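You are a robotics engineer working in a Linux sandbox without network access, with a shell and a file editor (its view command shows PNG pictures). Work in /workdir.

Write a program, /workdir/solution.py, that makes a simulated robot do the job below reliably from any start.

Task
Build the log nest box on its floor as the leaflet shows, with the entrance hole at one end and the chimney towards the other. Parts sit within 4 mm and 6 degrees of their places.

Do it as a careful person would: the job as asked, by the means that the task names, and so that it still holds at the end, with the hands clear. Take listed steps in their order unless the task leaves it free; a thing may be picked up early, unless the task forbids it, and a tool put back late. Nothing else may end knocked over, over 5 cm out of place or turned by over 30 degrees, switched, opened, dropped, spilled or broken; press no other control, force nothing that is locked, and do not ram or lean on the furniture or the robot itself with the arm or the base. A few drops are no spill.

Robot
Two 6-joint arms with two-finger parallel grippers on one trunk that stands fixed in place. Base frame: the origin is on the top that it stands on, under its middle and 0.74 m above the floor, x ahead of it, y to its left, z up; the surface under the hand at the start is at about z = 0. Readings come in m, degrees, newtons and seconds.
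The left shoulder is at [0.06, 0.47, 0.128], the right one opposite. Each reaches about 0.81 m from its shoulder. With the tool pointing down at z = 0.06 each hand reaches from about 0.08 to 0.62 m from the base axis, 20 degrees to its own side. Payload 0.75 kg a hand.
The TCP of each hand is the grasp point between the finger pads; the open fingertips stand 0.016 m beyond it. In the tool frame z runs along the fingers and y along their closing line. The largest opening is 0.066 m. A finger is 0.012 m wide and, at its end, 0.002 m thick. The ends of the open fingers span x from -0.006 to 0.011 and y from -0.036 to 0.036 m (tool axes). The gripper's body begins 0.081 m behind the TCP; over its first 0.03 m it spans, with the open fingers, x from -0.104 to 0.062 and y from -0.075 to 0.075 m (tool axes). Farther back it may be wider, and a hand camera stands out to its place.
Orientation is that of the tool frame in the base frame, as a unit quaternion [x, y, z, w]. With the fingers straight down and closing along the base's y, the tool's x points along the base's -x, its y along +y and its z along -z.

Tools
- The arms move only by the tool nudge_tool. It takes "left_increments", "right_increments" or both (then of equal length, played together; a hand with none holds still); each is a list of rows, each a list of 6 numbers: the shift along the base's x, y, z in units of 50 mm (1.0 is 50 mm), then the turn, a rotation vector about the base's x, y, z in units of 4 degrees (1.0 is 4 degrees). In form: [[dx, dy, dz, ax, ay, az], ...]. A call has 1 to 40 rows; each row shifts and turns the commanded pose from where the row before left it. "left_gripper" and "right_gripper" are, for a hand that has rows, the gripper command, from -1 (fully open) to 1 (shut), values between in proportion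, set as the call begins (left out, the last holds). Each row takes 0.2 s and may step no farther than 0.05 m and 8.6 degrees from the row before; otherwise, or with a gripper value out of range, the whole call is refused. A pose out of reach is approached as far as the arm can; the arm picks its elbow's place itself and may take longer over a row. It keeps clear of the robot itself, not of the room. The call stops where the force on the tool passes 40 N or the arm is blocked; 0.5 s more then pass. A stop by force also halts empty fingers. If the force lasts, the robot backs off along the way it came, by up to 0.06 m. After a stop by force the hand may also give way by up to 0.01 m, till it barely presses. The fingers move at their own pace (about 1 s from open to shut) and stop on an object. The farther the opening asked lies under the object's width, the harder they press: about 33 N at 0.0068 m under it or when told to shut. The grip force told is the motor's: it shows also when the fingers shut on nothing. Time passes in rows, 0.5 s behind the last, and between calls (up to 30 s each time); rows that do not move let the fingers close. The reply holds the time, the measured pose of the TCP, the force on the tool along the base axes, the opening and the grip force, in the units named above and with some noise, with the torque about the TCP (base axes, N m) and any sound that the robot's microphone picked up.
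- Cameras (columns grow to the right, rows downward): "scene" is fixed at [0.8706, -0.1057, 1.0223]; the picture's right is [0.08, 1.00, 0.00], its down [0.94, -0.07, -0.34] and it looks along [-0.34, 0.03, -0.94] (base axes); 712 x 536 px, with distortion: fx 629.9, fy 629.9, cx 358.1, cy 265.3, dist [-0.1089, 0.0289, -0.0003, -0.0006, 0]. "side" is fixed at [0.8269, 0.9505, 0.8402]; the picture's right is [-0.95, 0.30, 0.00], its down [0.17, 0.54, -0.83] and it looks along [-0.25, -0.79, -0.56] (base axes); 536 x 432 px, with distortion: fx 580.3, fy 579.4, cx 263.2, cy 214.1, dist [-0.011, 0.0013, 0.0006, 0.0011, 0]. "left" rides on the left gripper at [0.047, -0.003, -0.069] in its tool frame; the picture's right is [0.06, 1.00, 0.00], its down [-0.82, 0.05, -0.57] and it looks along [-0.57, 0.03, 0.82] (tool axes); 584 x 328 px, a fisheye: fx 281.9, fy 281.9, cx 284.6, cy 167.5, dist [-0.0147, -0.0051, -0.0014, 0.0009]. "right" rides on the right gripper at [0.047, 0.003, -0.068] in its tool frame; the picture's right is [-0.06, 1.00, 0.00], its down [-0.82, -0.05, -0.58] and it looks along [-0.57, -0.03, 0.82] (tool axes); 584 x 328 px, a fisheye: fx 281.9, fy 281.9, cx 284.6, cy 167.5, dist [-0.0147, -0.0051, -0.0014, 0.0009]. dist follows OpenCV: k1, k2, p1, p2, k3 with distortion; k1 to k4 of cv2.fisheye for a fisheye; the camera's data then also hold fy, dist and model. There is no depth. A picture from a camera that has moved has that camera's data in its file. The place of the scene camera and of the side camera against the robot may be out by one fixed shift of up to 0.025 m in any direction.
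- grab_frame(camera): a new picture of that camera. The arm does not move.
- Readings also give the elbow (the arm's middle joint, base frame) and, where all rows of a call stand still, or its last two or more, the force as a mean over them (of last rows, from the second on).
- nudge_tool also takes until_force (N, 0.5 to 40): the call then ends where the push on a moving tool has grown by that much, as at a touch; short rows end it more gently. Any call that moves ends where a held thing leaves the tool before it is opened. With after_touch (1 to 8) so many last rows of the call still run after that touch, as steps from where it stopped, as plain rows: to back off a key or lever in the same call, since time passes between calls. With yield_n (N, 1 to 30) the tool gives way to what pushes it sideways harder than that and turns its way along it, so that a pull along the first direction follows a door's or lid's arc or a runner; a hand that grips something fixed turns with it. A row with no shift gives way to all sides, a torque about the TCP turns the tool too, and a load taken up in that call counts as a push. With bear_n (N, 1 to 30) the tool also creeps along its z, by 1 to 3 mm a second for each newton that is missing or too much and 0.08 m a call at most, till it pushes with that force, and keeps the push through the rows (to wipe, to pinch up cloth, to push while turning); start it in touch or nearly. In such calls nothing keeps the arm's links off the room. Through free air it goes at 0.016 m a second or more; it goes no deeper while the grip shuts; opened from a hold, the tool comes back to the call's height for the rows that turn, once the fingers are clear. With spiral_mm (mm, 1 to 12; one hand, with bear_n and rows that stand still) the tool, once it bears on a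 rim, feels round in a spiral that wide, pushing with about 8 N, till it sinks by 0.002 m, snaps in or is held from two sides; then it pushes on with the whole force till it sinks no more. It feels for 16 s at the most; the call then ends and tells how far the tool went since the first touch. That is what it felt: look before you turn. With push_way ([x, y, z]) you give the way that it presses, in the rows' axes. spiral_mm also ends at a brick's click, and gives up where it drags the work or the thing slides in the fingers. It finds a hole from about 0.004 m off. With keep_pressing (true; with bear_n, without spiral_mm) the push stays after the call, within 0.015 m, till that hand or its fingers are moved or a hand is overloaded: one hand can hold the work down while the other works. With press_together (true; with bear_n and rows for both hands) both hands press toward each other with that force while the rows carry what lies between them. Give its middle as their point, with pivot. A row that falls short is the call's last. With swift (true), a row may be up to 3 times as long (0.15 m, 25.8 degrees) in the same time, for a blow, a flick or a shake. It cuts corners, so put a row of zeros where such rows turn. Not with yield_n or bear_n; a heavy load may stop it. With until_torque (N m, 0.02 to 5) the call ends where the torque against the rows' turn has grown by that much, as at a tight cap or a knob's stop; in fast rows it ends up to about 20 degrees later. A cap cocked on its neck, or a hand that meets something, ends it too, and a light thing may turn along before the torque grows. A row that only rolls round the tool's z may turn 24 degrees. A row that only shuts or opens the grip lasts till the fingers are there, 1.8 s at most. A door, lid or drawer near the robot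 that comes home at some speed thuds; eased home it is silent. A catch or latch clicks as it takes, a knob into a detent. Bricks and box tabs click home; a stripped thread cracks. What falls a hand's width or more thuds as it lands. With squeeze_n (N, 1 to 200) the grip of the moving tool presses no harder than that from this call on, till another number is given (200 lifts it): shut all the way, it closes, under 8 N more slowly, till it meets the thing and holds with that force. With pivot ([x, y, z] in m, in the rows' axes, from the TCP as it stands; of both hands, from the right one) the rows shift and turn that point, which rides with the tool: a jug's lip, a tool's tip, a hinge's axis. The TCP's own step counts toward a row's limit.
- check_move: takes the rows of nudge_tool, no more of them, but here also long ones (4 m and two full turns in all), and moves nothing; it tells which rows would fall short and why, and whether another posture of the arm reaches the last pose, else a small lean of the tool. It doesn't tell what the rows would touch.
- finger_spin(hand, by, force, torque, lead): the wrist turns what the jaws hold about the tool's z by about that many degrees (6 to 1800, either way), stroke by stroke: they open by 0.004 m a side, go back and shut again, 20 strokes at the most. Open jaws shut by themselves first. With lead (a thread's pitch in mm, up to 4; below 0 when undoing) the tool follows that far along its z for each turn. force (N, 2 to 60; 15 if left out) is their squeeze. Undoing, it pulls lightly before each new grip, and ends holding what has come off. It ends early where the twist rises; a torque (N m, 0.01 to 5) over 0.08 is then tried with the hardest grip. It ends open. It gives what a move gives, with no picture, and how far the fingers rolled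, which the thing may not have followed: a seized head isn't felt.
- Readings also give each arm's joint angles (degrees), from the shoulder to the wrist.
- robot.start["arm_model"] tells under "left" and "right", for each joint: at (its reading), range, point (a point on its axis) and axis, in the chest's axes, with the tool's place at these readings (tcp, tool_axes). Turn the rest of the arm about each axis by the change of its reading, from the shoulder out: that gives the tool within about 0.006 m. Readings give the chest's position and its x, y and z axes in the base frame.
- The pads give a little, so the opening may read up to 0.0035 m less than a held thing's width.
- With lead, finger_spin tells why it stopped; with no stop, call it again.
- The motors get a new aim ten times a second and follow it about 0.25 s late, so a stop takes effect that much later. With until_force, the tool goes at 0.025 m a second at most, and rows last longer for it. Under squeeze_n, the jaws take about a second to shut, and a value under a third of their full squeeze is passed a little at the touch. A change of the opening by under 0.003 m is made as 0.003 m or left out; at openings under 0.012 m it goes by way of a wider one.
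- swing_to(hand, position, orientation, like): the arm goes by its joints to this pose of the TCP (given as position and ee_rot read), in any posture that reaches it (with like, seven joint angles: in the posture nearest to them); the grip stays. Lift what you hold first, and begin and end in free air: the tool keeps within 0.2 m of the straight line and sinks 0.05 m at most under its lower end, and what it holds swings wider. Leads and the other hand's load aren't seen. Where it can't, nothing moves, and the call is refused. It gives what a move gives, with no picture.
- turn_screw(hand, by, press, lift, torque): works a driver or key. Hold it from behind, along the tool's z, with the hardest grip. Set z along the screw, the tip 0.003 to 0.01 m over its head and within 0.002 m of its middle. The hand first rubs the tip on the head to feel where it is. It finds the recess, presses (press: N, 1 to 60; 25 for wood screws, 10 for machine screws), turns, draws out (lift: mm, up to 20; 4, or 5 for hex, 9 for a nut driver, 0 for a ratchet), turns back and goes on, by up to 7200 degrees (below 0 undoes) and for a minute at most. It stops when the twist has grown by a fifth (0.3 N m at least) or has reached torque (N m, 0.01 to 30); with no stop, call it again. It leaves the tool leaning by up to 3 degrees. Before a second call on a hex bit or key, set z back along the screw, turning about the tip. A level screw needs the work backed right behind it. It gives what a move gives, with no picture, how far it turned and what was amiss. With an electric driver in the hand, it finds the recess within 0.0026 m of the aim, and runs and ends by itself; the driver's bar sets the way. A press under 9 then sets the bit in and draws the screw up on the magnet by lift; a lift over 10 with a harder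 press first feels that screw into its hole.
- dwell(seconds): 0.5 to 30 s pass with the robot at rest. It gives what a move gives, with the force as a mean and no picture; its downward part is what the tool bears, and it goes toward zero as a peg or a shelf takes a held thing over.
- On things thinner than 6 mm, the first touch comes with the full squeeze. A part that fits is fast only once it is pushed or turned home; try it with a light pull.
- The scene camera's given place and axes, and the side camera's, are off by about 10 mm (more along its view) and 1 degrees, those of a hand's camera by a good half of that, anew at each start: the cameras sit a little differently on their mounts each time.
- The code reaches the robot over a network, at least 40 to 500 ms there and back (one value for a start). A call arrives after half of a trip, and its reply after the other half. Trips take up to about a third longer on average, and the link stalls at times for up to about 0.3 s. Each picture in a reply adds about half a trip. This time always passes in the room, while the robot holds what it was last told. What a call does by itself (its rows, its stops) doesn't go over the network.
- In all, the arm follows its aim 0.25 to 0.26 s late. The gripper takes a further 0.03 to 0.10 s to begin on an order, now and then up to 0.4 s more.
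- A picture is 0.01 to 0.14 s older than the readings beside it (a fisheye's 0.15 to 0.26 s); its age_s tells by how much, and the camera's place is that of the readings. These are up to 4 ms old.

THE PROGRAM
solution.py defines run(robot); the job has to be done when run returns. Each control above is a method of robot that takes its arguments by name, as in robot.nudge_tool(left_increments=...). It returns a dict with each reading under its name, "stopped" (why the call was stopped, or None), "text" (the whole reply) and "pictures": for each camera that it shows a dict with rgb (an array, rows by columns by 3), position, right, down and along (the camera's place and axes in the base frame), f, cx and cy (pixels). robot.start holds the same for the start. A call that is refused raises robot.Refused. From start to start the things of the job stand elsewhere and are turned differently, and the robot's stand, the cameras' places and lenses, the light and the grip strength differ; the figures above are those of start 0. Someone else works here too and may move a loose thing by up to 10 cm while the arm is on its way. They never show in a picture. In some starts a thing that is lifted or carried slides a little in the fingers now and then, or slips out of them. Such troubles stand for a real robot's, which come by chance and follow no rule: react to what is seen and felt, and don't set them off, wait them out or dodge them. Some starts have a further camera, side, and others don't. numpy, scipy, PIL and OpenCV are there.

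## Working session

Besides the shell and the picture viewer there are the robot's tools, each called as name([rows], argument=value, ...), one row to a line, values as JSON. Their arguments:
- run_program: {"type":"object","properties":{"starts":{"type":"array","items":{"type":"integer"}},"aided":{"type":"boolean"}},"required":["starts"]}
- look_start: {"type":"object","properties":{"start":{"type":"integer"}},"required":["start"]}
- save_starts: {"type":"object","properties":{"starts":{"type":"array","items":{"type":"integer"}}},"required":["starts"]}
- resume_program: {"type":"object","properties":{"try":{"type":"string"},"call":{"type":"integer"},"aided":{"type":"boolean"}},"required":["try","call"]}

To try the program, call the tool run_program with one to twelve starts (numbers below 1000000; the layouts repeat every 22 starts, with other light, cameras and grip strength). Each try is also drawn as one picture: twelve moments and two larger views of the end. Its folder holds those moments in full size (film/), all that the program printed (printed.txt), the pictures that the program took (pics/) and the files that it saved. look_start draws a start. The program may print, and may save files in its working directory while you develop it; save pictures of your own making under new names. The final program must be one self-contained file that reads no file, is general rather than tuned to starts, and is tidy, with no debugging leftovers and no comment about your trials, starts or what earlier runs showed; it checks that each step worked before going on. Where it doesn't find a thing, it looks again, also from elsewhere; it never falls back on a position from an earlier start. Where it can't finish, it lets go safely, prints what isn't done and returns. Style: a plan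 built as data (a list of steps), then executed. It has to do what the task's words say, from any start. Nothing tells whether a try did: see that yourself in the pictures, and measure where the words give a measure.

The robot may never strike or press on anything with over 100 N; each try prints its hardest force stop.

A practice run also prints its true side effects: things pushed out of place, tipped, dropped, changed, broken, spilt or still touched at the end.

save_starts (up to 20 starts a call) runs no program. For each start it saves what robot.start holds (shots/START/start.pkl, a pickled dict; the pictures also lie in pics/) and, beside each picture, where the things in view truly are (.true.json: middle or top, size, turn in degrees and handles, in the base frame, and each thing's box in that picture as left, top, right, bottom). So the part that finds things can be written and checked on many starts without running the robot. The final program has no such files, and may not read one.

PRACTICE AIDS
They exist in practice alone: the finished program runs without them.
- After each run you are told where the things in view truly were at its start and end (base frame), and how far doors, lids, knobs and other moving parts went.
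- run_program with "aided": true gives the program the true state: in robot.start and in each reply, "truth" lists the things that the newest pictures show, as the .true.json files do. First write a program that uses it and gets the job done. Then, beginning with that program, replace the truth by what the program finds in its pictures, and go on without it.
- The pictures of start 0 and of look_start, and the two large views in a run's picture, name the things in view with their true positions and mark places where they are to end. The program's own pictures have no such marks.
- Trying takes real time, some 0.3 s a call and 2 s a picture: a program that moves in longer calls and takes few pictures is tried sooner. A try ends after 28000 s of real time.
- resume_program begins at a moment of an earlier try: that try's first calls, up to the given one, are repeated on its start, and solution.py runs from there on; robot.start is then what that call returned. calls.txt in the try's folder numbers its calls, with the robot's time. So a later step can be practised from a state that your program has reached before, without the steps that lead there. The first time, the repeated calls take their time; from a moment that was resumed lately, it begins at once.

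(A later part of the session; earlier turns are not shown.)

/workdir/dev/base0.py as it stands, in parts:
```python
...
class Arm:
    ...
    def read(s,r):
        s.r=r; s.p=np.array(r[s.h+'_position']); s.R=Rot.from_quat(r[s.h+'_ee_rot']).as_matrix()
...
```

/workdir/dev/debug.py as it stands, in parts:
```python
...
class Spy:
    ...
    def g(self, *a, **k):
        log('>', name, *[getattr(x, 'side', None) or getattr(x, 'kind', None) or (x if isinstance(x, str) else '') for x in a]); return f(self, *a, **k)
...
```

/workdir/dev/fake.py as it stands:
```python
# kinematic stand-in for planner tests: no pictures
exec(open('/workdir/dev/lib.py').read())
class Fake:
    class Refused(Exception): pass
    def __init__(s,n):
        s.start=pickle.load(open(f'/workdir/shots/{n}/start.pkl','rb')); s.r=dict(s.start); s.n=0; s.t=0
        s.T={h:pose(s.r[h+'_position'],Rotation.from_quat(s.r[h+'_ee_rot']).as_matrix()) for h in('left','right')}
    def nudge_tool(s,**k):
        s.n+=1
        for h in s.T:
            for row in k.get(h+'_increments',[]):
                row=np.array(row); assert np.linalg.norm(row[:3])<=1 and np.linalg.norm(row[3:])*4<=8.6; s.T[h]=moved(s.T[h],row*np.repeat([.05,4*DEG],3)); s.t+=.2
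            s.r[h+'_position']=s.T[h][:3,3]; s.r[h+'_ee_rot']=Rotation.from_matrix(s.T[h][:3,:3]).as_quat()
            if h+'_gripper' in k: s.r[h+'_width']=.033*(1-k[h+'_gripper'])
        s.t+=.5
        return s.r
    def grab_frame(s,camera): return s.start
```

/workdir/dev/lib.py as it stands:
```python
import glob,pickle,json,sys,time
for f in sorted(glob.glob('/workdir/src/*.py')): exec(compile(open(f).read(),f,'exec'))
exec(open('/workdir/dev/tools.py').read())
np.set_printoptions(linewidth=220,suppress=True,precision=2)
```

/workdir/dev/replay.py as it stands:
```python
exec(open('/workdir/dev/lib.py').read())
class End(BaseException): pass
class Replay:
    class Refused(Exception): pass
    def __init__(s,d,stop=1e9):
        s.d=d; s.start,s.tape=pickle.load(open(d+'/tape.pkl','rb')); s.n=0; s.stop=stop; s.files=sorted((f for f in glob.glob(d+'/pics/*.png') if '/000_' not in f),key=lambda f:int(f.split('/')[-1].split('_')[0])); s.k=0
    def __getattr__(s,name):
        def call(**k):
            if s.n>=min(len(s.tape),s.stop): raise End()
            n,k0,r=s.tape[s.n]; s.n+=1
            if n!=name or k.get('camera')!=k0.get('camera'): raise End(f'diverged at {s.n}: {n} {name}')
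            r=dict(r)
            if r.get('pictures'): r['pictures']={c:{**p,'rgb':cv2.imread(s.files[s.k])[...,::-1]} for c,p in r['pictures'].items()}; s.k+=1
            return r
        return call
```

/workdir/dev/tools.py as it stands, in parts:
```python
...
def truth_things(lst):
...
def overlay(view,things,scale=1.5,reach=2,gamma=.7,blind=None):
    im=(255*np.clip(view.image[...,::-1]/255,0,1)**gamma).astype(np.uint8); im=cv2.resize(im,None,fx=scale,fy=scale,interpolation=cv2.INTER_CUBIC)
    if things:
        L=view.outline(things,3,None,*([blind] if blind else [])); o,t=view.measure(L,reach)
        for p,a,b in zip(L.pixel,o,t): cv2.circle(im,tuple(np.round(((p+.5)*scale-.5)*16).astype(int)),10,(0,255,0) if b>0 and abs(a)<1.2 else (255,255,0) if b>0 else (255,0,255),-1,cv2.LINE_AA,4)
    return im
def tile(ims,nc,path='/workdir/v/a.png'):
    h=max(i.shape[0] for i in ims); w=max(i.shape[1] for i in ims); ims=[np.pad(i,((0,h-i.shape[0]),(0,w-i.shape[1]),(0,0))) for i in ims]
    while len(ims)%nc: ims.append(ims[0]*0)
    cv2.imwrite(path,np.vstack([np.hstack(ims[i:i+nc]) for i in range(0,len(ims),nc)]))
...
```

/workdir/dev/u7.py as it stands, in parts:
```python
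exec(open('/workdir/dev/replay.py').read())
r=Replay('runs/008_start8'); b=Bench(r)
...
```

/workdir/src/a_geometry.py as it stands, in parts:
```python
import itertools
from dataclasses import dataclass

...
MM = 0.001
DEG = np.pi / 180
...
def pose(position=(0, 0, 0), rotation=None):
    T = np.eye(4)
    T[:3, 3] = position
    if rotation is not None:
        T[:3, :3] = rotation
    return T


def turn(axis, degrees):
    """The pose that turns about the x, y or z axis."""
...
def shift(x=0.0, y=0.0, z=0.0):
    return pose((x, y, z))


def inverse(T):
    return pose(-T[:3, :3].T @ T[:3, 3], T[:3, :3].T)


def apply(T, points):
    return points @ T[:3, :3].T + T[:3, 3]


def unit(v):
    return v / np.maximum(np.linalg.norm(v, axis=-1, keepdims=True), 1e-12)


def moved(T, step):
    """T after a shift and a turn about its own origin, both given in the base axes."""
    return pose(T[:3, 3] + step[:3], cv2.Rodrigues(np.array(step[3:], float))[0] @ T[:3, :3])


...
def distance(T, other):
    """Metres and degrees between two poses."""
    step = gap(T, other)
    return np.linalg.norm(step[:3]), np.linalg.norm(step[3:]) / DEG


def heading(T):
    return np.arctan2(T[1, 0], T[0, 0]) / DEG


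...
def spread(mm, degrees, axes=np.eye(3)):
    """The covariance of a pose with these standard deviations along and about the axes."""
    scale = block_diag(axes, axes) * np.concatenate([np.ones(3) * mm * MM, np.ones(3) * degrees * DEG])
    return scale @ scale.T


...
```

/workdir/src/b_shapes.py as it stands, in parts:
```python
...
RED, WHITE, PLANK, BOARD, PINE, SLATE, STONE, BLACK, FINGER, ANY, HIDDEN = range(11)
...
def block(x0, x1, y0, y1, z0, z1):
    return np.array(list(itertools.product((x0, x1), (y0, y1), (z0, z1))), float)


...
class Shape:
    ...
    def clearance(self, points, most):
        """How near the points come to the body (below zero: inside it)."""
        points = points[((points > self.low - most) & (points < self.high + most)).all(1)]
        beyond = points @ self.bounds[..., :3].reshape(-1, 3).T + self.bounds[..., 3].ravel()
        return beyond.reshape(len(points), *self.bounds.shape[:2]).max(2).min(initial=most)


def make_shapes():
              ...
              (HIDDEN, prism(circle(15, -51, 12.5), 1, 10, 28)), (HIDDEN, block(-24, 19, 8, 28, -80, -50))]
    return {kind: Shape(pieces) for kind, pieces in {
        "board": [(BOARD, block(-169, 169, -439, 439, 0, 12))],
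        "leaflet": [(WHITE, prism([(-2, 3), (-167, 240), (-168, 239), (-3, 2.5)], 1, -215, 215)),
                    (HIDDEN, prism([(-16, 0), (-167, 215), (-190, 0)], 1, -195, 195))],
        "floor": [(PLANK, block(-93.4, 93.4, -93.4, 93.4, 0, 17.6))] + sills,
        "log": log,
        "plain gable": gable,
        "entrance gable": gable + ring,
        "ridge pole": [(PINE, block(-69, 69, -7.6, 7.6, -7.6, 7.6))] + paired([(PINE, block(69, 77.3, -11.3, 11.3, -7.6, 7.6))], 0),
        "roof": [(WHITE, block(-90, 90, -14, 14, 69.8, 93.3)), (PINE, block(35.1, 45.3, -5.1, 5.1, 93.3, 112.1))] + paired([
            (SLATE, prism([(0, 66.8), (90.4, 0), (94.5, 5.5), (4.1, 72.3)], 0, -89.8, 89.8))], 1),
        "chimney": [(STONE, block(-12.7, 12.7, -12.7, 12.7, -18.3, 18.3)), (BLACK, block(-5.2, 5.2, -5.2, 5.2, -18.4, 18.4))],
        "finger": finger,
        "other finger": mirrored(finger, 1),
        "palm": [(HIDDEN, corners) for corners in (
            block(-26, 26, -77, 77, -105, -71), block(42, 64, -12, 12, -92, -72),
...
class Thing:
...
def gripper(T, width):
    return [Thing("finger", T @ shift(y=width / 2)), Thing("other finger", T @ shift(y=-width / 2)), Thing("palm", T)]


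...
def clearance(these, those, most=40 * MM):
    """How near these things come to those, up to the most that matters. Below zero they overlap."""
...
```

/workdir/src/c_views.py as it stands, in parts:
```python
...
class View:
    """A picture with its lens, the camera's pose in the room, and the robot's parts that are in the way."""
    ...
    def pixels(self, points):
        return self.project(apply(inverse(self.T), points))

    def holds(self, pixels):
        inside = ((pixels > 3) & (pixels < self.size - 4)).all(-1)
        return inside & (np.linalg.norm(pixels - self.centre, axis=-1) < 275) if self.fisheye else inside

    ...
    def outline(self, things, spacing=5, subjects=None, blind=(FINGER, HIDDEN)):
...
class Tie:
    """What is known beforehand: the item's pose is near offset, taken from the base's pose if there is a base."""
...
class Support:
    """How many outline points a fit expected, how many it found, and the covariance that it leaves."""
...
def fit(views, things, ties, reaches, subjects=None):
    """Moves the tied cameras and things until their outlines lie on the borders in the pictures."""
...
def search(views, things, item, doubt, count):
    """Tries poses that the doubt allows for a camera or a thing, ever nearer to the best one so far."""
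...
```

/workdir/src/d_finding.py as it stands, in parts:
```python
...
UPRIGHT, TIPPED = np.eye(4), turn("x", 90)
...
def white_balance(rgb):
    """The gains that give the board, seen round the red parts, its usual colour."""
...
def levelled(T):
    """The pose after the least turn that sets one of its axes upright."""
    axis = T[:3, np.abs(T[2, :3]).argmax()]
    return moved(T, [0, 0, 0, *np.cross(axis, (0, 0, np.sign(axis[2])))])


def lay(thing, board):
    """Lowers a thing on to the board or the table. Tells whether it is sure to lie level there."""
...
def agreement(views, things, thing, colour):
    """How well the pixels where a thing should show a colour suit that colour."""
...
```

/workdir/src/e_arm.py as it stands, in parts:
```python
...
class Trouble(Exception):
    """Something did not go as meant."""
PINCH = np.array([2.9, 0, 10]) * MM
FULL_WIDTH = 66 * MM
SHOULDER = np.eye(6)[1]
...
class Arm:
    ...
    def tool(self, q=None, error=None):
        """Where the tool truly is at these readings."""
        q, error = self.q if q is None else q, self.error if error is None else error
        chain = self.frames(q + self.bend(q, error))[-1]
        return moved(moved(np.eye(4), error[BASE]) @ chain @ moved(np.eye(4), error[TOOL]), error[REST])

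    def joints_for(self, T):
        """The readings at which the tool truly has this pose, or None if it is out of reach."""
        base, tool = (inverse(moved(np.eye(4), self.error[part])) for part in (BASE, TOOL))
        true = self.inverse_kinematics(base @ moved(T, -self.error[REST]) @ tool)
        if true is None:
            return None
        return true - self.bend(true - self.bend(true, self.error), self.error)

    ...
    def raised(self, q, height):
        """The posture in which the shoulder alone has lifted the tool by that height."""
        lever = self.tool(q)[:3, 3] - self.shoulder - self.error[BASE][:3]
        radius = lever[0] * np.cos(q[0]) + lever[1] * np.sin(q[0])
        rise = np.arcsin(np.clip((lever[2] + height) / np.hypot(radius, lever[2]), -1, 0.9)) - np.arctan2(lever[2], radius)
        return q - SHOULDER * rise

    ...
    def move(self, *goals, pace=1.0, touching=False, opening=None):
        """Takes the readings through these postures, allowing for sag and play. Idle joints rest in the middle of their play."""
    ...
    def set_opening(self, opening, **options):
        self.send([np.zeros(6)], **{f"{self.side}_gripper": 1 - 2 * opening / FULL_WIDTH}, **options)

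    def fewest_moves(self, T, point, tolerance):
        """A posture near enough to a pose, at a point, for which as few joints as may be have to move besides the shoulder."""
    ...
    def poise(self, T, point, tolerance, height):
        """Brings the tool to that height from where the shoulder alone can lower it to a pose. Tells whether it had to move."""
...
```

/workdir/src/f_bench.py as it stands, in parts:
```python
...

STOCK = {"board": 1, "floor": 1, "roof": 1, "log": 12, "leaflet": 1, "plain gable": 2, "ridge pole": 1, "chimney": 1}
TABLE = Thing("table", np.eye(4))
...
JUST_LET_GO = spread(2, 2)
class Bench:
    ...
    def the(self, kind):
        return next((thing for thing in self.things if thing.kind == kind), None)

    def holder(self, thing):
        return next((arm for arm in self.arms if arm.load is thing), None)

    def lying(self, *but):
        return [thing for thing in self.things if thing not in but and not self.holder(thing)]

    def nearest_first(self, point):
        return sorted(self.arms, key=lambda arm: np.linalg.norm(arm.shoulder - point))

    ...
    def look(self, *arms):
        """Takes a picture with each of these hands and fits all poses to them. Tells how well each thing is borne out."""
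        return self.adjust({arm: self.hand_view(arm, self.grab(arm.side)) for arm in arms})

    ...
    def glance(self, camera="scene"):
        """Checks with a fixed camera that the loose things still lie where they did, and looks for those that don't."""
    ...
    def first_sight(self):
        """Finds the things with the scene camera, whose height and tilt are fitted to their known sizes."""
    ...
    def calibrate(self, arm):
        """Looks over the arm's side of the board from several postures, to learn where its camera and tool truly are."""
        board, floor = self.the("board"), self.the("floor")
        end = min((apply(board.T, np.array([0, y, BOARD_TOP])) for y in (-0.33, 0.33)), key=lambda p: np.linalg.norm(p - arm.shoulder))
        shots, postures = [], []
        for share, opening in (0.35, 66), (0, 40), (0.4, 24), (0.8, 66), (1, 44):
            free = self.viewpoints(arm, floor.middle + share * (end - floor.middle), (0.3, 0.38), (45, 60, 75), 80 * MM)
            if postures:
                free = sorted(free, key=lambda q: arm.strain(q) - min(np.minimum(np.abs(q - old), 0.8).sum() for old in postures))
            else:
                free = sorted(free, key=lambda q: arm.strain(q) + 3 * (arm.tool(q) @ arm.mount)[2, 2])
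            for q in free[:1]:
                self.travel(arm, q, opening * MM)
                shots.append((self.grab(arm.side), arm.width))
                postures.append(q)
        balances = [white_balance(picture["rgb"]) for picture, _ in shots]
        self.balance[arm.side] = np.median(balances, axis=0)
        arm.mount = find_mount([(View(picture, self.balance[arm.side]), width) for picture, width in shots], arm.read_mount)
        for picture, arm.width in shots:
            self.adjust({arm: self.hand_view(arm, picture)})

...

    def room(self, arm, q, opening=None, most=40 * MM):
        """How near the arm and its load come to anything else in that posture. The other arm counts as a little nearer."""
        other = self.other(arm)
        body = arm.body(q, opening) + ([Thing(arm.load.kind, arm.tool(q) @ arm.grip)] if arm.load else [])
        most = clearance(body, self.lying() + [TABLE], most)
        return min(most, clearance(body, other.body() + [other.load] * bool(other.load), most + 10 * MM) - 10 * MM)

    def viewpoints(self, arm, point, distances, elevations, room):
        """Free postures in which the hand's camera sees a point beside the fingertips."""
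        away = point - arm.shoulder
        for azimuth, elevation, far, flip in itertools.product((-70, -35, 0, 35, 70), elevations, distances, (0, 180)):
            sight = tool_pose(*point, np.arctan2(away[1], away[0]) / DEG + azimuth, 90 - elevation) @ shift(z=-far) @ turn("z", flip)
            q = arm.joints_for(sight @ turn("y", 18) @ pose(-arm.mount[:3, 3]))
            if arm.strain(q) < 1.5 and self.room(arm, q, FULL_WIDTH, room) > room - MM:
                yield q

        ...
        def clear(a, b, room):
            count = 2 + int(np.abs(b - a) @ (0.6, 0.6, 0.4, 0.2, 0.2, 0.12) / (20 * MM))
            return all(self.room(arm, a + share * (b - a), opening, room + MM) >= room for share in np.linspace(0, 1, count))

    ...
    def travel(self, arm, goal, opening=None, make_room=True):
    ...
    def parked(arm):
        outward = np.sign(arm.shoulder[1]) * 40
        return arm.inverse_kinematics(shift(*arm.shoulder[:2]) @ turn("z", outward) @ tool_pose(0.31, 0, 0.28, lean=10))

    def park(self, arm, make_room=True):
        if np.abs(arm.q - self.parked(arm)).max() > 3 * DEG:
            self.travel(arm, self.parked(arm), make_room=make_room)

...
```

```bash
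cd /workdir; python3 - <<'E'
s=open('src/f_bench.py').read()
a=s.index('    def room('); b=s.index('    def viewpoints')
s=s[:a]+'''    def room(self, arm, q, opening=None, most=40 * MM):
        """How much room the arm and its load have in that posture. Its links need less, the other arm is given more."""
        other, body = self.other(arm), arm.body(q, opening)
        hand, links = body[:3] + ([Thing(arm.load.kind, arm.tool(q) @ arm.grip)] if arm.load else []), body[3:]
        most = clearance(hand, self.lying() + [TABLE], most)
        most = min(most, 3 * clearance(links, self.lying(), most / 3))
        return min(most, clearance(hand + links, other.body() + [other.load] * bool(other.load), most + 10 * MM) - 10 * MM)

'''+s[b:]
s=s.replace("(45, 60, 75), 80 * MM)","(45, 60, 75), 70 * MM)")
open('src/f_bench.py','w').write(s)
E
cat > src/g_routes.py <<'E'


# ---------------------------------------------------------------- choosing grasps and routes

@dataclass(eq=False)
class Grasp:
    """The tool's pose in the frame of the thing that it holds."""
    T: np.ndarray
    thickness: float
    cost: float = 0.0
    squared: np.ndarray = None


def grasps(spots, thickness, turns=(0, 180), frame=UPRIGHT, crosses=(0, -12, 12, -24, 24)):
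    """Grasps at these spots (mm along, mm up), leaning along the thing and, if need be, across it."""
    made = []
    for (along, up), about, lean, cross in itertools.product(spots, turns, range(-60, 61, 10), crosses):
        T, squared = (frame @ shift(along * MM, 0, up * MM) @ turn("z", about) @ turn("x", tilt) @ turn("y", 180 - lean) @ pose(-PINCH)
                      for tilt in (cross, 0))
        made.append(Grasp(T, thickness * MM, (along / 30) ** 2 + (lean / 55) ** 2 + abs(cross) / 6, squared))
    return made


GABLE_GRASPS = grasps([(0, 53), (-24, 50), (24, 50)], 22)
GRASPS = {
    "log": grasps([(along, 0) for along in (0, -16, 16, -32, 32)], 22),
    "plain gable": GABLE_GRASPS,
    "entrance gable": GABLE_GRASPS,
    "ridge pole": grasps([(along, 2.5) for along in (0, -12, 12, -24, 24)], 16),
    "roof": grasps([(along, 82) for along in (0, -12, 12, -24, 24)], 28, crosses=(0,)),
    "chimney": grasps([(0, 2)], 25.5, turns=(0, 90, 180, 270), crosses=(0,)),
}
APPROACH = 0, 15 * MM, 40 * MM


def cheapest(options, surcharge, most=7.0, patience=150):
    """The least costly of (cost, choice) pairs, once a surcharge that is slow to work out is added."""
    best = None
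    for cost, choice in sorted(options, key=lambda option: option[0])[:patience]:
        if cost >= most:
            break
        total = cost + surcharge(choice)
        if total < most:
            most, best = total, choice
    return best


class Router:
    """Works out, for one thing and the places where it may go, how the hands can get it there."""

    def __init__(self, bench, thing, places):
        self.bench, self.thing, self.places = bench, thing, places
        self.around = bench.lying(thing)
        self.grasps = GRASPS[thing.kind]
        self.known = {}

    def strain(self, arm, at, T):
        return arm.strain(arm.joints_for(at @ T))

    def squeeze(self, arm, at, T, opening):
        """The surcharge for how tightly the arm passes other things on its way down to the thing at that pose."""
        key = arm, at.tobytes(), T.tobytes(), opening
        if key not in self.known:
            things, board = self.around + [Thing(self.thing.kind, at)], self.bench.the("board")
            q, room = arm.joints_for(at @ T), 1.0
            for height in APPROACH:
                body = arm.body(arm.raised(q, height), opening)
                room = min(room, clearance(body[:2], [other for other in self.around if other is not board], 8 * MM) / (7 * MM),
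                           clearance(body[2:], things + [TABLE], 16 * MM) / (15 * MM))
                if room < 0.3:
                    break
            self.known[key] = np.inf if room < 0.3 else 4 * (1 - room) ** 2
        return self.known[key]

    def opening(self, arm, grasp):
        """The surcharge for taking the thing as it lies, and how wide to open for that."""
        options = [(min(grasp.thickness + spare * MM, FULL_WIDTH), cost) for spare, cost in ((24, 0), (17, 0.2), (11, 0.7))]
        return min((cost + self.squeeze(arm, self.thing.T, grasp.T, opening), opening) for opening, cost in options)

    def ends(self, arm, T, thickness):
        """The surcharge for setting the thing in its place with that grasp, and the place."""
        options = [(self.strain(arm, place, T), place) for place in self.places]
        options = [(cost + self.squeeze(arm, place, T, thickness + 10 * MM), place) for cost, place in options if cost < np.inf]
        return min(options, key=lambda option: option[0], default=(np.inf, None))

    def takes(self, arm):
        options = [(grasp.cost + self.strain(arm, self.thing.T, grasp.T), grasp) for grasp in self.grasps]
        return sorted((option for option in options if option[0] < np.inf), key=lambda option: option[0])

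    def direct(self):
        """An arm and a grasp that serve both to take the thing and to set it in its place."""
        options = [(cost + min(self.strain(arm, place, grasp.squared) for place in self.places), (arm, grasp))
                   for arm in self.bench.arms for cost, grasp in self.takes(arm)]
        return cheapest(options, lambda c: self.opening(*c)[0] + self.ends(c[0], c[1].squared, c[1].thickness)[0], 6.5)

    def receivers(self, arm):
        """The best grasps with which the arm could set the thing in its place."""
        options = [(grasp.cost + min(self.strain(arm, place, grasp.T) for place in self.places), grasp)
                   for grasp in self.grasps if grasp.T is grasp.squared or np.allclose(grasp.T, grasp.squared)]
        return [option for option in options if option[0] < np.inf]

    def apart(self, T, thickness, grasp):
        """The surcharge for how near two hands come that hold the thing at once."""
        key = T.tobytes(), grasp
        if key not in self.known:
            wide = thickness + 24 * MM
            room = min(clearance(gripper(shift(z=a) @ T, wide), gripper(shift(z=b) @ grasp.T, wide), 25 * MM)
                       for a, b in ((0, 0), (0, 30 * MM), (30 * MM, 0)))
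            self.known[key] = np.inf if room < 9 * MM else 3 * (1 - room / (25 * MM)) ** 2
        return self.known[key]

    def taker(self, giver, T, thickness, receivers):
        """The grasp with which the other arm can take the thing over and set it in its place, and its cost."""
        arm = self.bench.other(giver)

        def surcharge(grasp):
            cost = self.apart(T, thickness, grasp)
            return cost if cost == np.inf else cost + self.ends(arm, grasp.T, grasp.thickness)[0]

        facing = [(cost, grasp) for cost, grasp in receivers if np.linalg.norm(apply(grasp.T, (0, 0, -0.1) * np.ones(3)) - apply(T, (0, 0, -0.1) * np.ones(3))) > 0.1]
        grasp = cheapest(facing, surcharge, 8, 25)
        return (np.inf, None) if grasp is None else (grasp.cost + surcharge(grasp), grasp)

    def relay(self):
        """An arm and a grasp with which to take the thing so that the other arm can take it over."""
        receivers = {arm: self.receivers(self.bench.other(arm)) for arm in self.bench.arms}
        options = [(cost, (arm, grasp)) for arm in self.bench.arms for cost, grasp in self.takes(arm)
                   if receivers[arm] and abs(apply(grasp.T, (0, 0, -0.1) * np.ones(3))[0]) > 55 * MM]

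        def surcharge(choice):
            arm, grasp = choice
            cost = self.opening(arm, grasp)[0]
            return cost if cost == np.inf else cost + self.taker(arm, grasp.squared, grasp.thickness, receivers[arm])[0]

        return cheapest(options, surcharge, 12, 40)

    def any_grasp(self):
        return cheapest([(cost, (arm, grasp)) for arm in self.bench.arms for cost, grasp in self.takes(arm)], lambda c: self.opening(*c)[0], 15)

    def meeting(self, giver, grasp):
        """Where in the air the giver should hold the thing for the other arm."""
        taker, held = self.bench.other(giver), inverse(giver.grip)
        between = shift(*-(apply(held, PINCH) + apply(grasp.T, PINCH)) / 2)
        options = []
        for x, y, z, yaw in itertools.product((0.33, 0.37, 0.41, 0.45), (-0.06, 0, 0.06), (0.2, 0.25, 0.29, 0.33), range(0, 360, 15)):
            at = shift(x, y, z) @ turn("z", yaw) @ between
            cost = self.strain(giver, at, held)
            options.append((cost + self.strain(taker, at, grasp.T) if cost < np.inf else cost, at))

        def surcharge(at):
            hands = giver.body(giver.joints_for(at @ held)) + taker.body(taker.joints_for(at @ grasp.T)) + [Thing(self.thing.kind, at)]
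            room = clearance(hands, self.around, 50 * MM)
            return np.inf if room < 24 * MM else 2 * (1 - room / (50 * MM))

        return cheapest(options, surcharge)

    def spot(self, arm, thickness):
        """A free spot on the board where the arm can put the thing down, well within reach and with room all round."""
        board, held = self.bench.the("board"), inverse(arm.grip)
        rest = levelled(turn("z", -heading(self.thing.T)) @ pose(rotation=self.thing.T[:3, :3]))
        options = []
        for x, y, yaw in itertools.product(np.linspace(-0.1, 0.1, 6), np.linspace(-0.36, 0.36, 19), range(0, 360, 30)):
            thing = Thing(self.thing.kind, board.T @ shift(x, y) @ turn("z", yaw) @ rest)
            if lay(thing, board):
                reach = np.linalg.norm(thing.T[:3, 3] - arm.shoulder)
                options.append((self.strain(arm, thing.T, held) + 10 * abs(reach - 0.42), thing))

        def surcharge(thing):
            room = clearance([thing], [other for other in self.around if other is not board], 45 * MM)
            return np.inf if room < 15 * MM else 3 * (1 - room / (45 * MM)) + self.squeeze(arm, thing.T, held, thickness + 10 * MM)

        thing = cheapest(options, surcharge, 12, 1500)
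        return thing and thing.T
E
cat > src/h_job.py <<'E'


# ---------------------------------------------------------------- the plan, as the leaflet shows it

@dataclass
class Step:
    """One part, its pose on the floor (x along the sills, towards the chimney) and the stage that it rests on."""
    stage: int
    kind: str
    place: np.ndarray
    on: int


SILL, COURSE, WALL = 18 * MM, 14.5 * MM, 56 * MM
EAVES = SILL + 6.5 * COURSE - 5.5 * MM
ACROSS = turn("z", 90)

PLAN = [Step(1 + course, "log", shift(z=SILL + course * COURSE) @ turn("z", 90 * (course % 2)) @ shift(y=side * WALL), course)
        for course in range(1, 7) for side in (1, -1)] + [
    Step(8, "entrance gable", shift(-WALL, 0, EAVES) @ ACROSS, 7),
    Step(8, "plain gable", shift(WALL, 0, EAVES) @ ACROSS, 7),
    Step(9, "ridge pole", shift(z=EAVES + 67.5 * MM), 8),
    Step(10, "roof", shift(z=EAVES + 16 * MM), 8),
    Step(11, "chimney", shift(40.2 * MM, 0, EAVES + 127.6 * MM), 10),
]
SYMMETRY = {"roof": (0,), "chimney": (0, 90, 180, 270)}
JOINTS = np.array([(-WALL, 0, 0), (WALL, 0, 0)])

TAKING = np.repeat([1.0 * MM, 1.2 * DEG], 3)
SEATING = np.array([0.5 * MM, 0.5 * MM, 0.5 * MM, 1.0 * DEG, 1.0 * DEG, 0.4 * DEG])


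# ---------------------------------------------------------------- carrying it out

class Builder:
    def __init__(self, robot):
        self.bench = Bench(robot)
        self.done = []
        self.thickness = 0

    def prepare(self):
        """Finds everything, tells the gables and the roof's ends apart, and settles which way round the box is built."""
        bench = self.bench
        bench.survey()
        floor, roof = bench.the("floor"), bench.the("roof")
        gables = [thing for thing in bench.things if thing.kind == "plain gable"]

        def shows(thing, colour, **changes):
            variant = replace(thing, **changes)
            return agreement(bench.album, [variant if other is thing else other for other in bench.things], variant, colour)

        max(gables, key=lambda gable: shows(gable, WHITE, kind="entrance gable")).kind = "entrance gable"
        roof.T = max((roof.T, roof.T @ turn("z", 180)), key=lambda T: shows(roof, PINE, T=T))
        shoulder = bench.nearest_first(bench.the("chimney").middle)[0].shoulder
        floor.T = max((floor.T, floor.T @ turn("z", 180)), key=lambda T: T[:3, 0] @ (shoulder - floor.middle))
        bench.built.append(floor)
        self.done.append((Step(1, "floor", np.eye(4), 0), floor))

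    def seat(self, step):
        """Where the part belongs on the parts below it as they truly lie, drawn a little towards its place on the floor."""
        floor = self.bench.the("floor")
        below = [(old, thing) for old, thing in self.done if old.stage == step.on]
        joints = []
        for joint in apply(step.place, JOINTS):
            old, thing = min(below, key=lambda entry: np.linalg.norm(entry[0].place[:3, 3] - joint))
            actual = nearest_twin(thing, floor.T @ old.place) @ inverse(old.place)
            off = apply(floor.T, joint) - apply(actual, joint)
            joints.append(apply(actual, joint) + np.clip(off, -0.4 * MM, 0.4 * MM))
        T = floor.T @ step.place
        return moved(pose(np.mean(joints, axis=0), T[:3, :3]), [0, 0, 0, *np.cross(T[:3, 0], unit(joints[1] - joints[0]))])

    def places(self, step):
        return [self.seat(step) @ turn("z", degrees) for degrees in SYMMETRY.get(step.kind, (0, 180))]

    def watch(self, arm, q, subjects):
        """Sends the other hand to where its camera best shows how the load of the arm in that posture meets the subjects."""
        bench, watcher = self.bench, self.bench.other(arm)
        load = Thing(arm.load.kind, arm.tool(q) @ arm.grip)
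        things = bench.lying() + [load]
        working = [part for height in (0, 70 * MM) for part in arm.body(arm.raised(q, height))] + [load]
        view = copy.copy(next(view for view in reversed(bench.album) if view.fisheye))
        view.riding, view.screens = gripper(inverse(watcher.mount), FULL_WIDTH)[:2], arm.body(q)
        prior = np.linalg.inv(spread(3, 2))

        def blur(posture):
            if clearance(watcher.body(posture, FULL_WIDTH), working, 50 * MM) < 49 * MM:
                return np.inf
            view.T = watcher.tool(posture) @ watcher.mount
            line = view.outline(things, 8, subjects + [load])
            J = np.hstack([line.pull, np.cross(line.point - load.T[:3, 3], line.pull)])
            own = line.owner == len(things) - 1
            doubt = sum(np.linalg.inv(J[part].T @ J[part] + prior) for part in (own, ~own))
            return np.sqrt(np.diag(doubt) @ SEATING ** -2) + 0.1 * watcher.strain(posture)

        options = list(bench.viewpoints(watcher, load.T[:3, 3], (0.17, 0.23, 0.3, 0.38), (15, 30, 45), 30 * MM))
        best = min(options, key=blur, default=None)
        if best is None or blur(best) == np.inf:
            bench.park(watcher)
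            return []
        if blur(watcher.q) > 1.15 * blur(best):
            if bench.apart(watcher, best) < 35 * MM:
                bench.travel(arm, arm.raised(q, 60 * MM))
            bench.travel(watcher, best, FULL_WIDTH)
        return [watcher]

    def take(self, arm, thing, grasp, opening):
        """Grips a thing, be it lying or held by the other hand."""
        bench, giver = self.bench, self.bench.holder(thing)
        eyes = [arm] + [giver] * bool(giver)
        bench.travel(arm, arm.raised(arm.joints_for(thing.T @ grasp.T), 55 * MM), opening)
        if abs(arm.width - opening) > 4 * MM:
            arm.set_opening(opening)
        start = thing.T
        for attempt in range(5):
            if bench.look(*eyes)[thing].poor or distance(thing.T, start)[0] > 15 * MM:
                raise Trouble(f"the {thing.kind} is not where it was")
            T = thing.T @ grasp.T
            metres, degrees = distance(arm.tool(arm.raised(arm.q, T[2, 3] - arm.tool()[2, 3])), T)
            arm.poise(T, apply(T, PINCH), TAKING, 26 * MM)
            if attempt and metres < 3 * MM and degrees < 2.5:
                break
        for _ in range(2):
            goal = arm.q + SHOULDER * (arm.fewest_moves(T, apply(T, PINCH), TAKING) - arm.q)
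            if abs(arm.tool()[2, 3] - T[2, 3]) > MM:
                arm.move(goal, pace=0.3, touching=True)
        if arm.tool()[2, 3] - T[2, 3] > 4 * MM:
            arm.move(arm.raised(arm.q, 55 * MM), pace=0.5)
            raise Trouble(f"the fingers met something on their way to the {thing.kind}")
        arm.set_opening(0)
        if not -5 * MM < arm.width - grasp.thickness < 7 * MM:
            self.let_go(arm, opening)
            raise Trouble(f"the fingers missed the {thing.kind}")
        if giver:
            self.let_go(giver, self.thickness + 20 * MM)
        arm.load, arm.grip, self.thickness = thing, inverse(arm.tool()) @ thing.T, grasp.thickness
        if arm.width < grasp.thickness:
            arm.grip = squared(arm.grip, grasp)
        if thing in bench.built:
            bench.built.remove(thing)
        if giver:
            bench.park(giver, False)
        else:
            arm.move(arm.raised(arm.q, 50 * MM), pace=0.5)
        self.check_load(arm)

    def check_load(self, arm, *watchers):
        if arm.width < self.thickness - 6 * MM or self.bench.look(arm, *watchers)[arm.load].poor:
            raise Trouble(f"the {arm.load.kind} is no longer held as it was")

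    def let_go(self, arm, opening):
        """Opens the hand and lifts it clear."""
        arm.set_opening(min(opening, FULL_WIDTH))
        if arm.load:
            arm.load.doubt = JUST_LET_GO
        arm.load = None
        arm.move(arm.raised(arm.q, 55 * MM), pace=0.5)

    def lower(self, arm, T):
        """Lowers the load by the shoulder until it bears lightly at that pose."""
        goal = arm.fewest_moves(T @ inverse(arm.grip), T[:3, 3], SEATING)
        arm.move(arm.q + SHOULDER * (arm.raised(goal, -2 * MM) - arm.q), pace=0.15, touching=True)

    def set_in(self, arm, step, place):
        """Sets the arm's load in its seat, and lets go once it is seen to be down."""
        bench, thing = self.bench, arm.load
        hover = HOVER[thing.kind]
        q = arm.joints_for(place @ inverse(arm.grip))
        watchers = self.watch(arm, arm.raised(q, hover), [old for done, old in self.done if done.stage >= step.on - 1])
        bench.travel(arm, arm.raised(q, hover + 25 * MM))
        for attempt in range(4):
            for _ in range(5):
                self.check_load(arm, *watchers)
                place = min(self.places(step), key=lambda T: distance(T, thing.T)[1])
                if not arm.poise(place @ inverse(arm.grip), place[:3, 3], SEATING, hover):
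                    break
            self.lower(arm, place)
            self.check_load(arm, *watchers)
            if (apply(thing.T, JOINTS) - apply(place, JOINTS))[:, 2].min() < 2 * MM:
                self.let_go(arm, self.thickness + 10 * MM)
                bench.built.append(thing)
                bench.look(arm, *watchers)
                return
            arm.move(arm.raised(arm.q, hover), pace=0.3)
        raise Trouble(f"the {thing.kind} does not go down into its place")

    def put_down(self, arm, at):
        bench = self.bench
        bench.travel(arm, arm.raised(arm.joints_for(at @ inverse(arm.grip)), 35 * MM))
        self.check_load(arm)
        arm.poise(at @ inverse(arm.grip), at[:3, 3], TAKING, 12 * MM)
        self.lower(arm, at)
        self.let_go(arm, self.thickness + 10 * MM)
        bench.look(arm)

    def sits(self, step, thing):
        place = self.seat(step)
        off = apply(nearest_twin(thing, place), JOINTS) - apply(place, JOINTS)
        return np.abs(off[:, :2]).max() < 3 * MM and np.abs(off[:, 2]).max() < 2.3 * MM

    def fetch(self, step):
        """Takes up a part for the step. Those nearest to the box go first, while its walls are low."""
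        bench = self.bench
        floor = bench.the("floor")
        parts = sorted((thing for thing in bench.lying(*bench.built) if thing.kind == step.kind),
                       key=lambda thing: np.linalg.norm(thing.middle - floor.middle))
        routers = [Router(bench, thing, self.places(step)) for thing in parts]
        for routes in (Router.direct, Router.relay), (Router.any_grasp,):
            for router, route in itertools.product(routers, routes):
                choice = route(router)
                if choice:
                    self.take(choice[0], router.thing, choice[1], router.opening(*choice)[1])
                    return router.thing
        raise Trouble(f"no {step.kind} can be reached")

    def deliver(self, step, thing):
        """Gets a held part into its seat: at once, by way of the other hand, or else puts it down to take it anew."""
        bench, arm = self.bench, self.bench.holder(thing)
        router = Router(bench, thing, self.places(step))
        cost, place = router.ends(arm, inverse(arm.grip), self.thickness)
        if cost < 5:
            return self.set_in(arm, step, place)
        taker = bench.other(arm)
        grasp = router.taker(arm, inverse(arm.grip), self.thickness, router.receivers(taker))[1]
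        at = grasp and router.meeting(arm, grasp)
        if at is not None:
            bench.travel(arm, arm.joints_for(at @ inverse(arm.grip)))
            self.check_load(arm)
            self.take(taker, thing, grasp, grasp.thickness + 24 * MM)
            return self.deliver(step, thing)
        at = router.spot(arm, self.thickness)
        if at is None:
            raise Trouble(f"there is no room to put the {thing.kind} down")
        self.put_down(arm, at)

    def carry_out(self, step):
        bench = self.bench
        for attempt in range(4):
            bench.glance()
            thing = self.fetch(step)
            self.deliver(step, thing)
            if thing in bench.built and self.sits(step, thing):
                self.done.append((step, thing))
                return True
            if thing in bench.built:
                bench.built.remove(thing)
        return False


HOVER = {"log": 13 * MM, "plain gable": 14 * MM, "entrance gable": 14 * MM, "ridge pole": 22 * MM, "roof": 22 * MM, "chimney": 24 * MM}


def nearest_twin(thing, T):
    """Of the poses in which a thing looks the same as it does now, the one nearest to T."""
    return min((thing.T @ turn("z", degrees) for degrees in SYMMETRY.get(thing.kind, (0, 180))), key=lambda twin: distance(twin, T)[1])


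def squared(grip, grasp):
    """A thing's pose in the tool's frame once the pads have turned it parallel to themselves and centred it."""
    spot, normal = apply(grip @ grasp.squared, PINCH), (grip @ grasp.squared)[:3, 1]
    turned = moved(pose(spot), [0, 0, 0, *np.cross(normal, (0, 1, 0))]) @ pose(-spot) @ grip
    return shift(y=-spot[1]) @ turned


def run(robot):
    builder = Builder(robot)
    builder.prepare()
    for step in PLAN:
        if not builder.carry_out(step):
            break
    for arm in builder.bench.arms:
        builder.bench.park(arm)
E
sed -i 's/^import itertools/import copy\nimport itertools/; s/from dataclasses import dataclass/from dataclasses import dataclass, replace/' src/a_geometry.py
cat > dev/u8.py <<'E'
# dry run of the planner with perfect perception
exec(open('/workdir/dev/fake.py').read())
import traceback
def dry(n,verbose):
    r=Fake(n); B=Builder(r); b=B.bench
    for a in b.arms: a.sag*=0; a.play*=0; a.aim=a.q; a.learn_drag=lambda *k:None
    def survey():
        b.first_sight()
        tr=truth_things(json.load(open(f'shots/{n}/pics/000_scene.true.json'))['things']); f=[t for t in tr if t.kind=='floor'][0]; d=f.T[:3,3]-b.the('floor').T[:3,3]
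        keep=[t for t in b.things if t.kind in('board','leaflet','roof','chimney')]
        for t in keep: t.T=shift(d[0],d[1])@t.T
        for t in tr:
            if 'gable' in t.kind: t.kind='plain gable'
        b.things=keep+tr; b.album=[View(r.start['pictures']['scene'],b.balance['scene']),View(r.start['pictures']['left'])]; b.album[0].T=shift(d[0],d[1])@b.fixed['scene']
        for arm in b.arms: arm.move(arm.raised(arm.q, 80 * MM), b.parked(arm), opening=FULL_WIDTH)
    b.survey=survey; b.glance=lambda:None
    class S(dict):
        def __missing__(s,k): return Support(100,90,None)
    b.look=lambda *a:S()
    so=Arm.set_opening
    tk=B.take; out=[]
    def take(arm,thing,g,op):
        arm.set_opening=lambda w,**k:so(arm,w or g.thickness-.002); p=apply(g.T,PINCH); z=g.T[:3,2]
        out.append('%s%s(%d,%d) o%d l%d c%d w%d'%(arm.side[0].upper(),thing.kind[:3],*thing.T[:2,3]*1e3,p[0]*1e3,round(np.arctan2(z[0],-z[2])/DEG),round(np.arcsin(z[1])/DEG),op*1e3)); tk(arm,thing,g,op)
    B.take=take
    B.lower=lambda arm,T:arm.move(arm.joints_for(T@inverse(arm.grip)))
    t=time.time()
    try:
        B.prepare()
        for st in PLAN:
            t1=time.time(); ok=B.carry_out(st)
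            if verbose: print(st.stage,ok,out,'%.1fs'%(time.time()-t1),r.n,int(r.t)); out.clear()
            if not ok: print('FAILED',st.stage); break
    except Trouble as e: print('TROUBLE',st.stage,e,out[-2:],traceback.extract_tb(e.__traceback__)[-2].line)
    print(n,'takes',len(out),'cpu %.0f'%(time.time()-t),'sim',int(r.t)); return B
for n in sys.argv[1:]: B=dry(int(n),len(sys.argv)==2)
E
python3 dev/u8.py 0
```

```text
2 True ['Llog(430,67) o32 l-40 c0 w46'] 2.0s 13 36
2 True ['Rlog(585,-70) o-16 l40 c0 w46'] 0.8s 24 53
3 True ['Rlog(572,-215) o0 l-10 c0 w46'] 0.8s 34 71
3 True ['Rlog(640,-70) o-32 l51 c-8 w46', 'Llog(330,-51) o16 l-40 c0 w46'] 3.1s 53 119
4 True ['Rlog(455,-295) o0 l20 c0 w39'] 0.9s 64 136
4 True ['Rlog(403,-295) o16 l-20 c0 w46'] 1.5s 75 163
5 True ['Rlog(572,-268) o0 l-10 c0 w46'] 0.7s 85 180
5 True ['Rlog(572,-321) o16 l-20 c0 w46', 'Llog(330,-59) o-16 l50 c0 w46'] 6.2s 106 239
6 True ['Rlog(572,-374) o0 l-20 c0 w46'] 1.1s 117 259
6 True ['Rlog(527,-429) o0 l-20 c0 w46'] 1.4s 128 280
7 True ['Rlog(572,-480) o0 l0 c0 w46'] 1.1s 139 300
TROUBLE 7 no log can be reached [] thing = self.fetch(step)
0 takes 0 cpu 27 sim 300
```

```bash
cd /workdir; cat > dev/u9.py <<'E'
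exec(open('/workdir/dev/replay.py').read())
def wire(im,v,T,pts,sc,col):
    h=ConvexHull(pts)
    for f,(tri,nb) in enumerate(zip(h.simplices,h.neighbors)):
        for k,o in enumerate(nb):
            if o>f and h.equations[f,:3]@h.equations[o,:3]<.999:
                a,b=pts[np.delete(tri,k)]; P=v.pixels(apply(T,np.linspace(a,b,8)*MM)); cv2.polylines(im,[np.int32((P+.5)*sc)],False,col,1,cv2.LINE_AA)
ims=[]
for n in (0,20):
    r=Replay(f'runs/008_start{n}'); b=Bench(r); q0=[a.q for a in b.arms]
    try: b.survey()
    except BaseException as e: print(repr(e))
    for cam in('scene','side'):
        if cam not in r.start['pictures']: continue
        p=r.start['pictures'][cam]; v=View(p,white_balance(p['rgb'])); T0=v.T; search([v],b.things,v,spread(25,1.2),20000); fit([v],b.things,[Tie(v,T0,spread(25,1.2))],(6,4,3,2,2))
        sc=2; im=overlay(v,[b.the('leaflet')],sc,gamma=.55)
        for a,q in zip(b.arms,q0):
            L=a.body(q)[3:]
            exec(open('dev/links.py').read())
            for pts in UP: wire(im,v,L[0].T,pts,sc,(0,255,255))
            for pts in FORE: wire(im,v,L[1].T,pts,sc,(255,255,0))
        ims.append(im)
pickle.dump(ims,open('/tmp/ims.pkl','wb')); print([i.shape for i in ims])
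tile([ims[0][:330,200:1300],ims[1][:620,350:],ims[2][:620,600:]],2)
E
cat > dev/links.py <<'E'
UP=[np.array([(x-z*.196,y,z) for x in(-15,15) for y in(-20,20) for z in(0,294)])]
FORE=[block(-20,20,-25,25,0,300)]
E
python3 dev/u9.py
```

```text
[(1072, 1424, 3), (864, 1072, 3), (1072, 1424, 3), (864, 1072, 3)]
```

```bash
cd /workdir; ls; ls src dev; wc -l src/*.py; cat dev/mk.sh
```

```text
__pycache__
dev
pics
runs
shots
solution.py
src
start0
v
dev:
ba.py
base0.py
base1.py
cams0.pkl
cams5.pkl
debug.py
dims.py
fake.py
fing.pkl
fing2.pkl
kin0.py
lib.py
links.py
mk.sh
mont.py
replay.py
sh2.py
shape.pkl
show.py
startcams.pkl
t1.py
t10.py
t11.py
t12.py
t13.py
t14.py
t2.py
t3.py
t4.py
t5.py
t6.py
t7.py
t8.py
t9.py
tools.py
u1.py
u2.py
u3.py
u4.py
u5.py
u6.py
u7.py
u8.py
u9.py
up.py
vis0.py
x1.py

src:
a_geometry.py
b_shapes.py
c_views.py
d_finding.py
e_arm.py
f_bench.py
g_routes.py
h_job.py
   93 src/a_geometry.py
  180 src/b_shapes.py
  270 src/c_views.py
  136 src/d_finding.py
  222 src/e_arm.py
  255 src/f_bench.py
  173 src/g_routes.py
  271 src/h_job.py
 1600 total
#!/bin/bash
# mk.sh [final | extra.py]
cd /workdir
if [ "$1" = final ]; then cat src/*.py > solution.py; else cat src/*.py > solution.py; echo >> solution.py; cat dev/tools.py $1 dev/debug.py >> solution.py; fi
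python3 -m py_compile solution.py && wc -l solution.py
```

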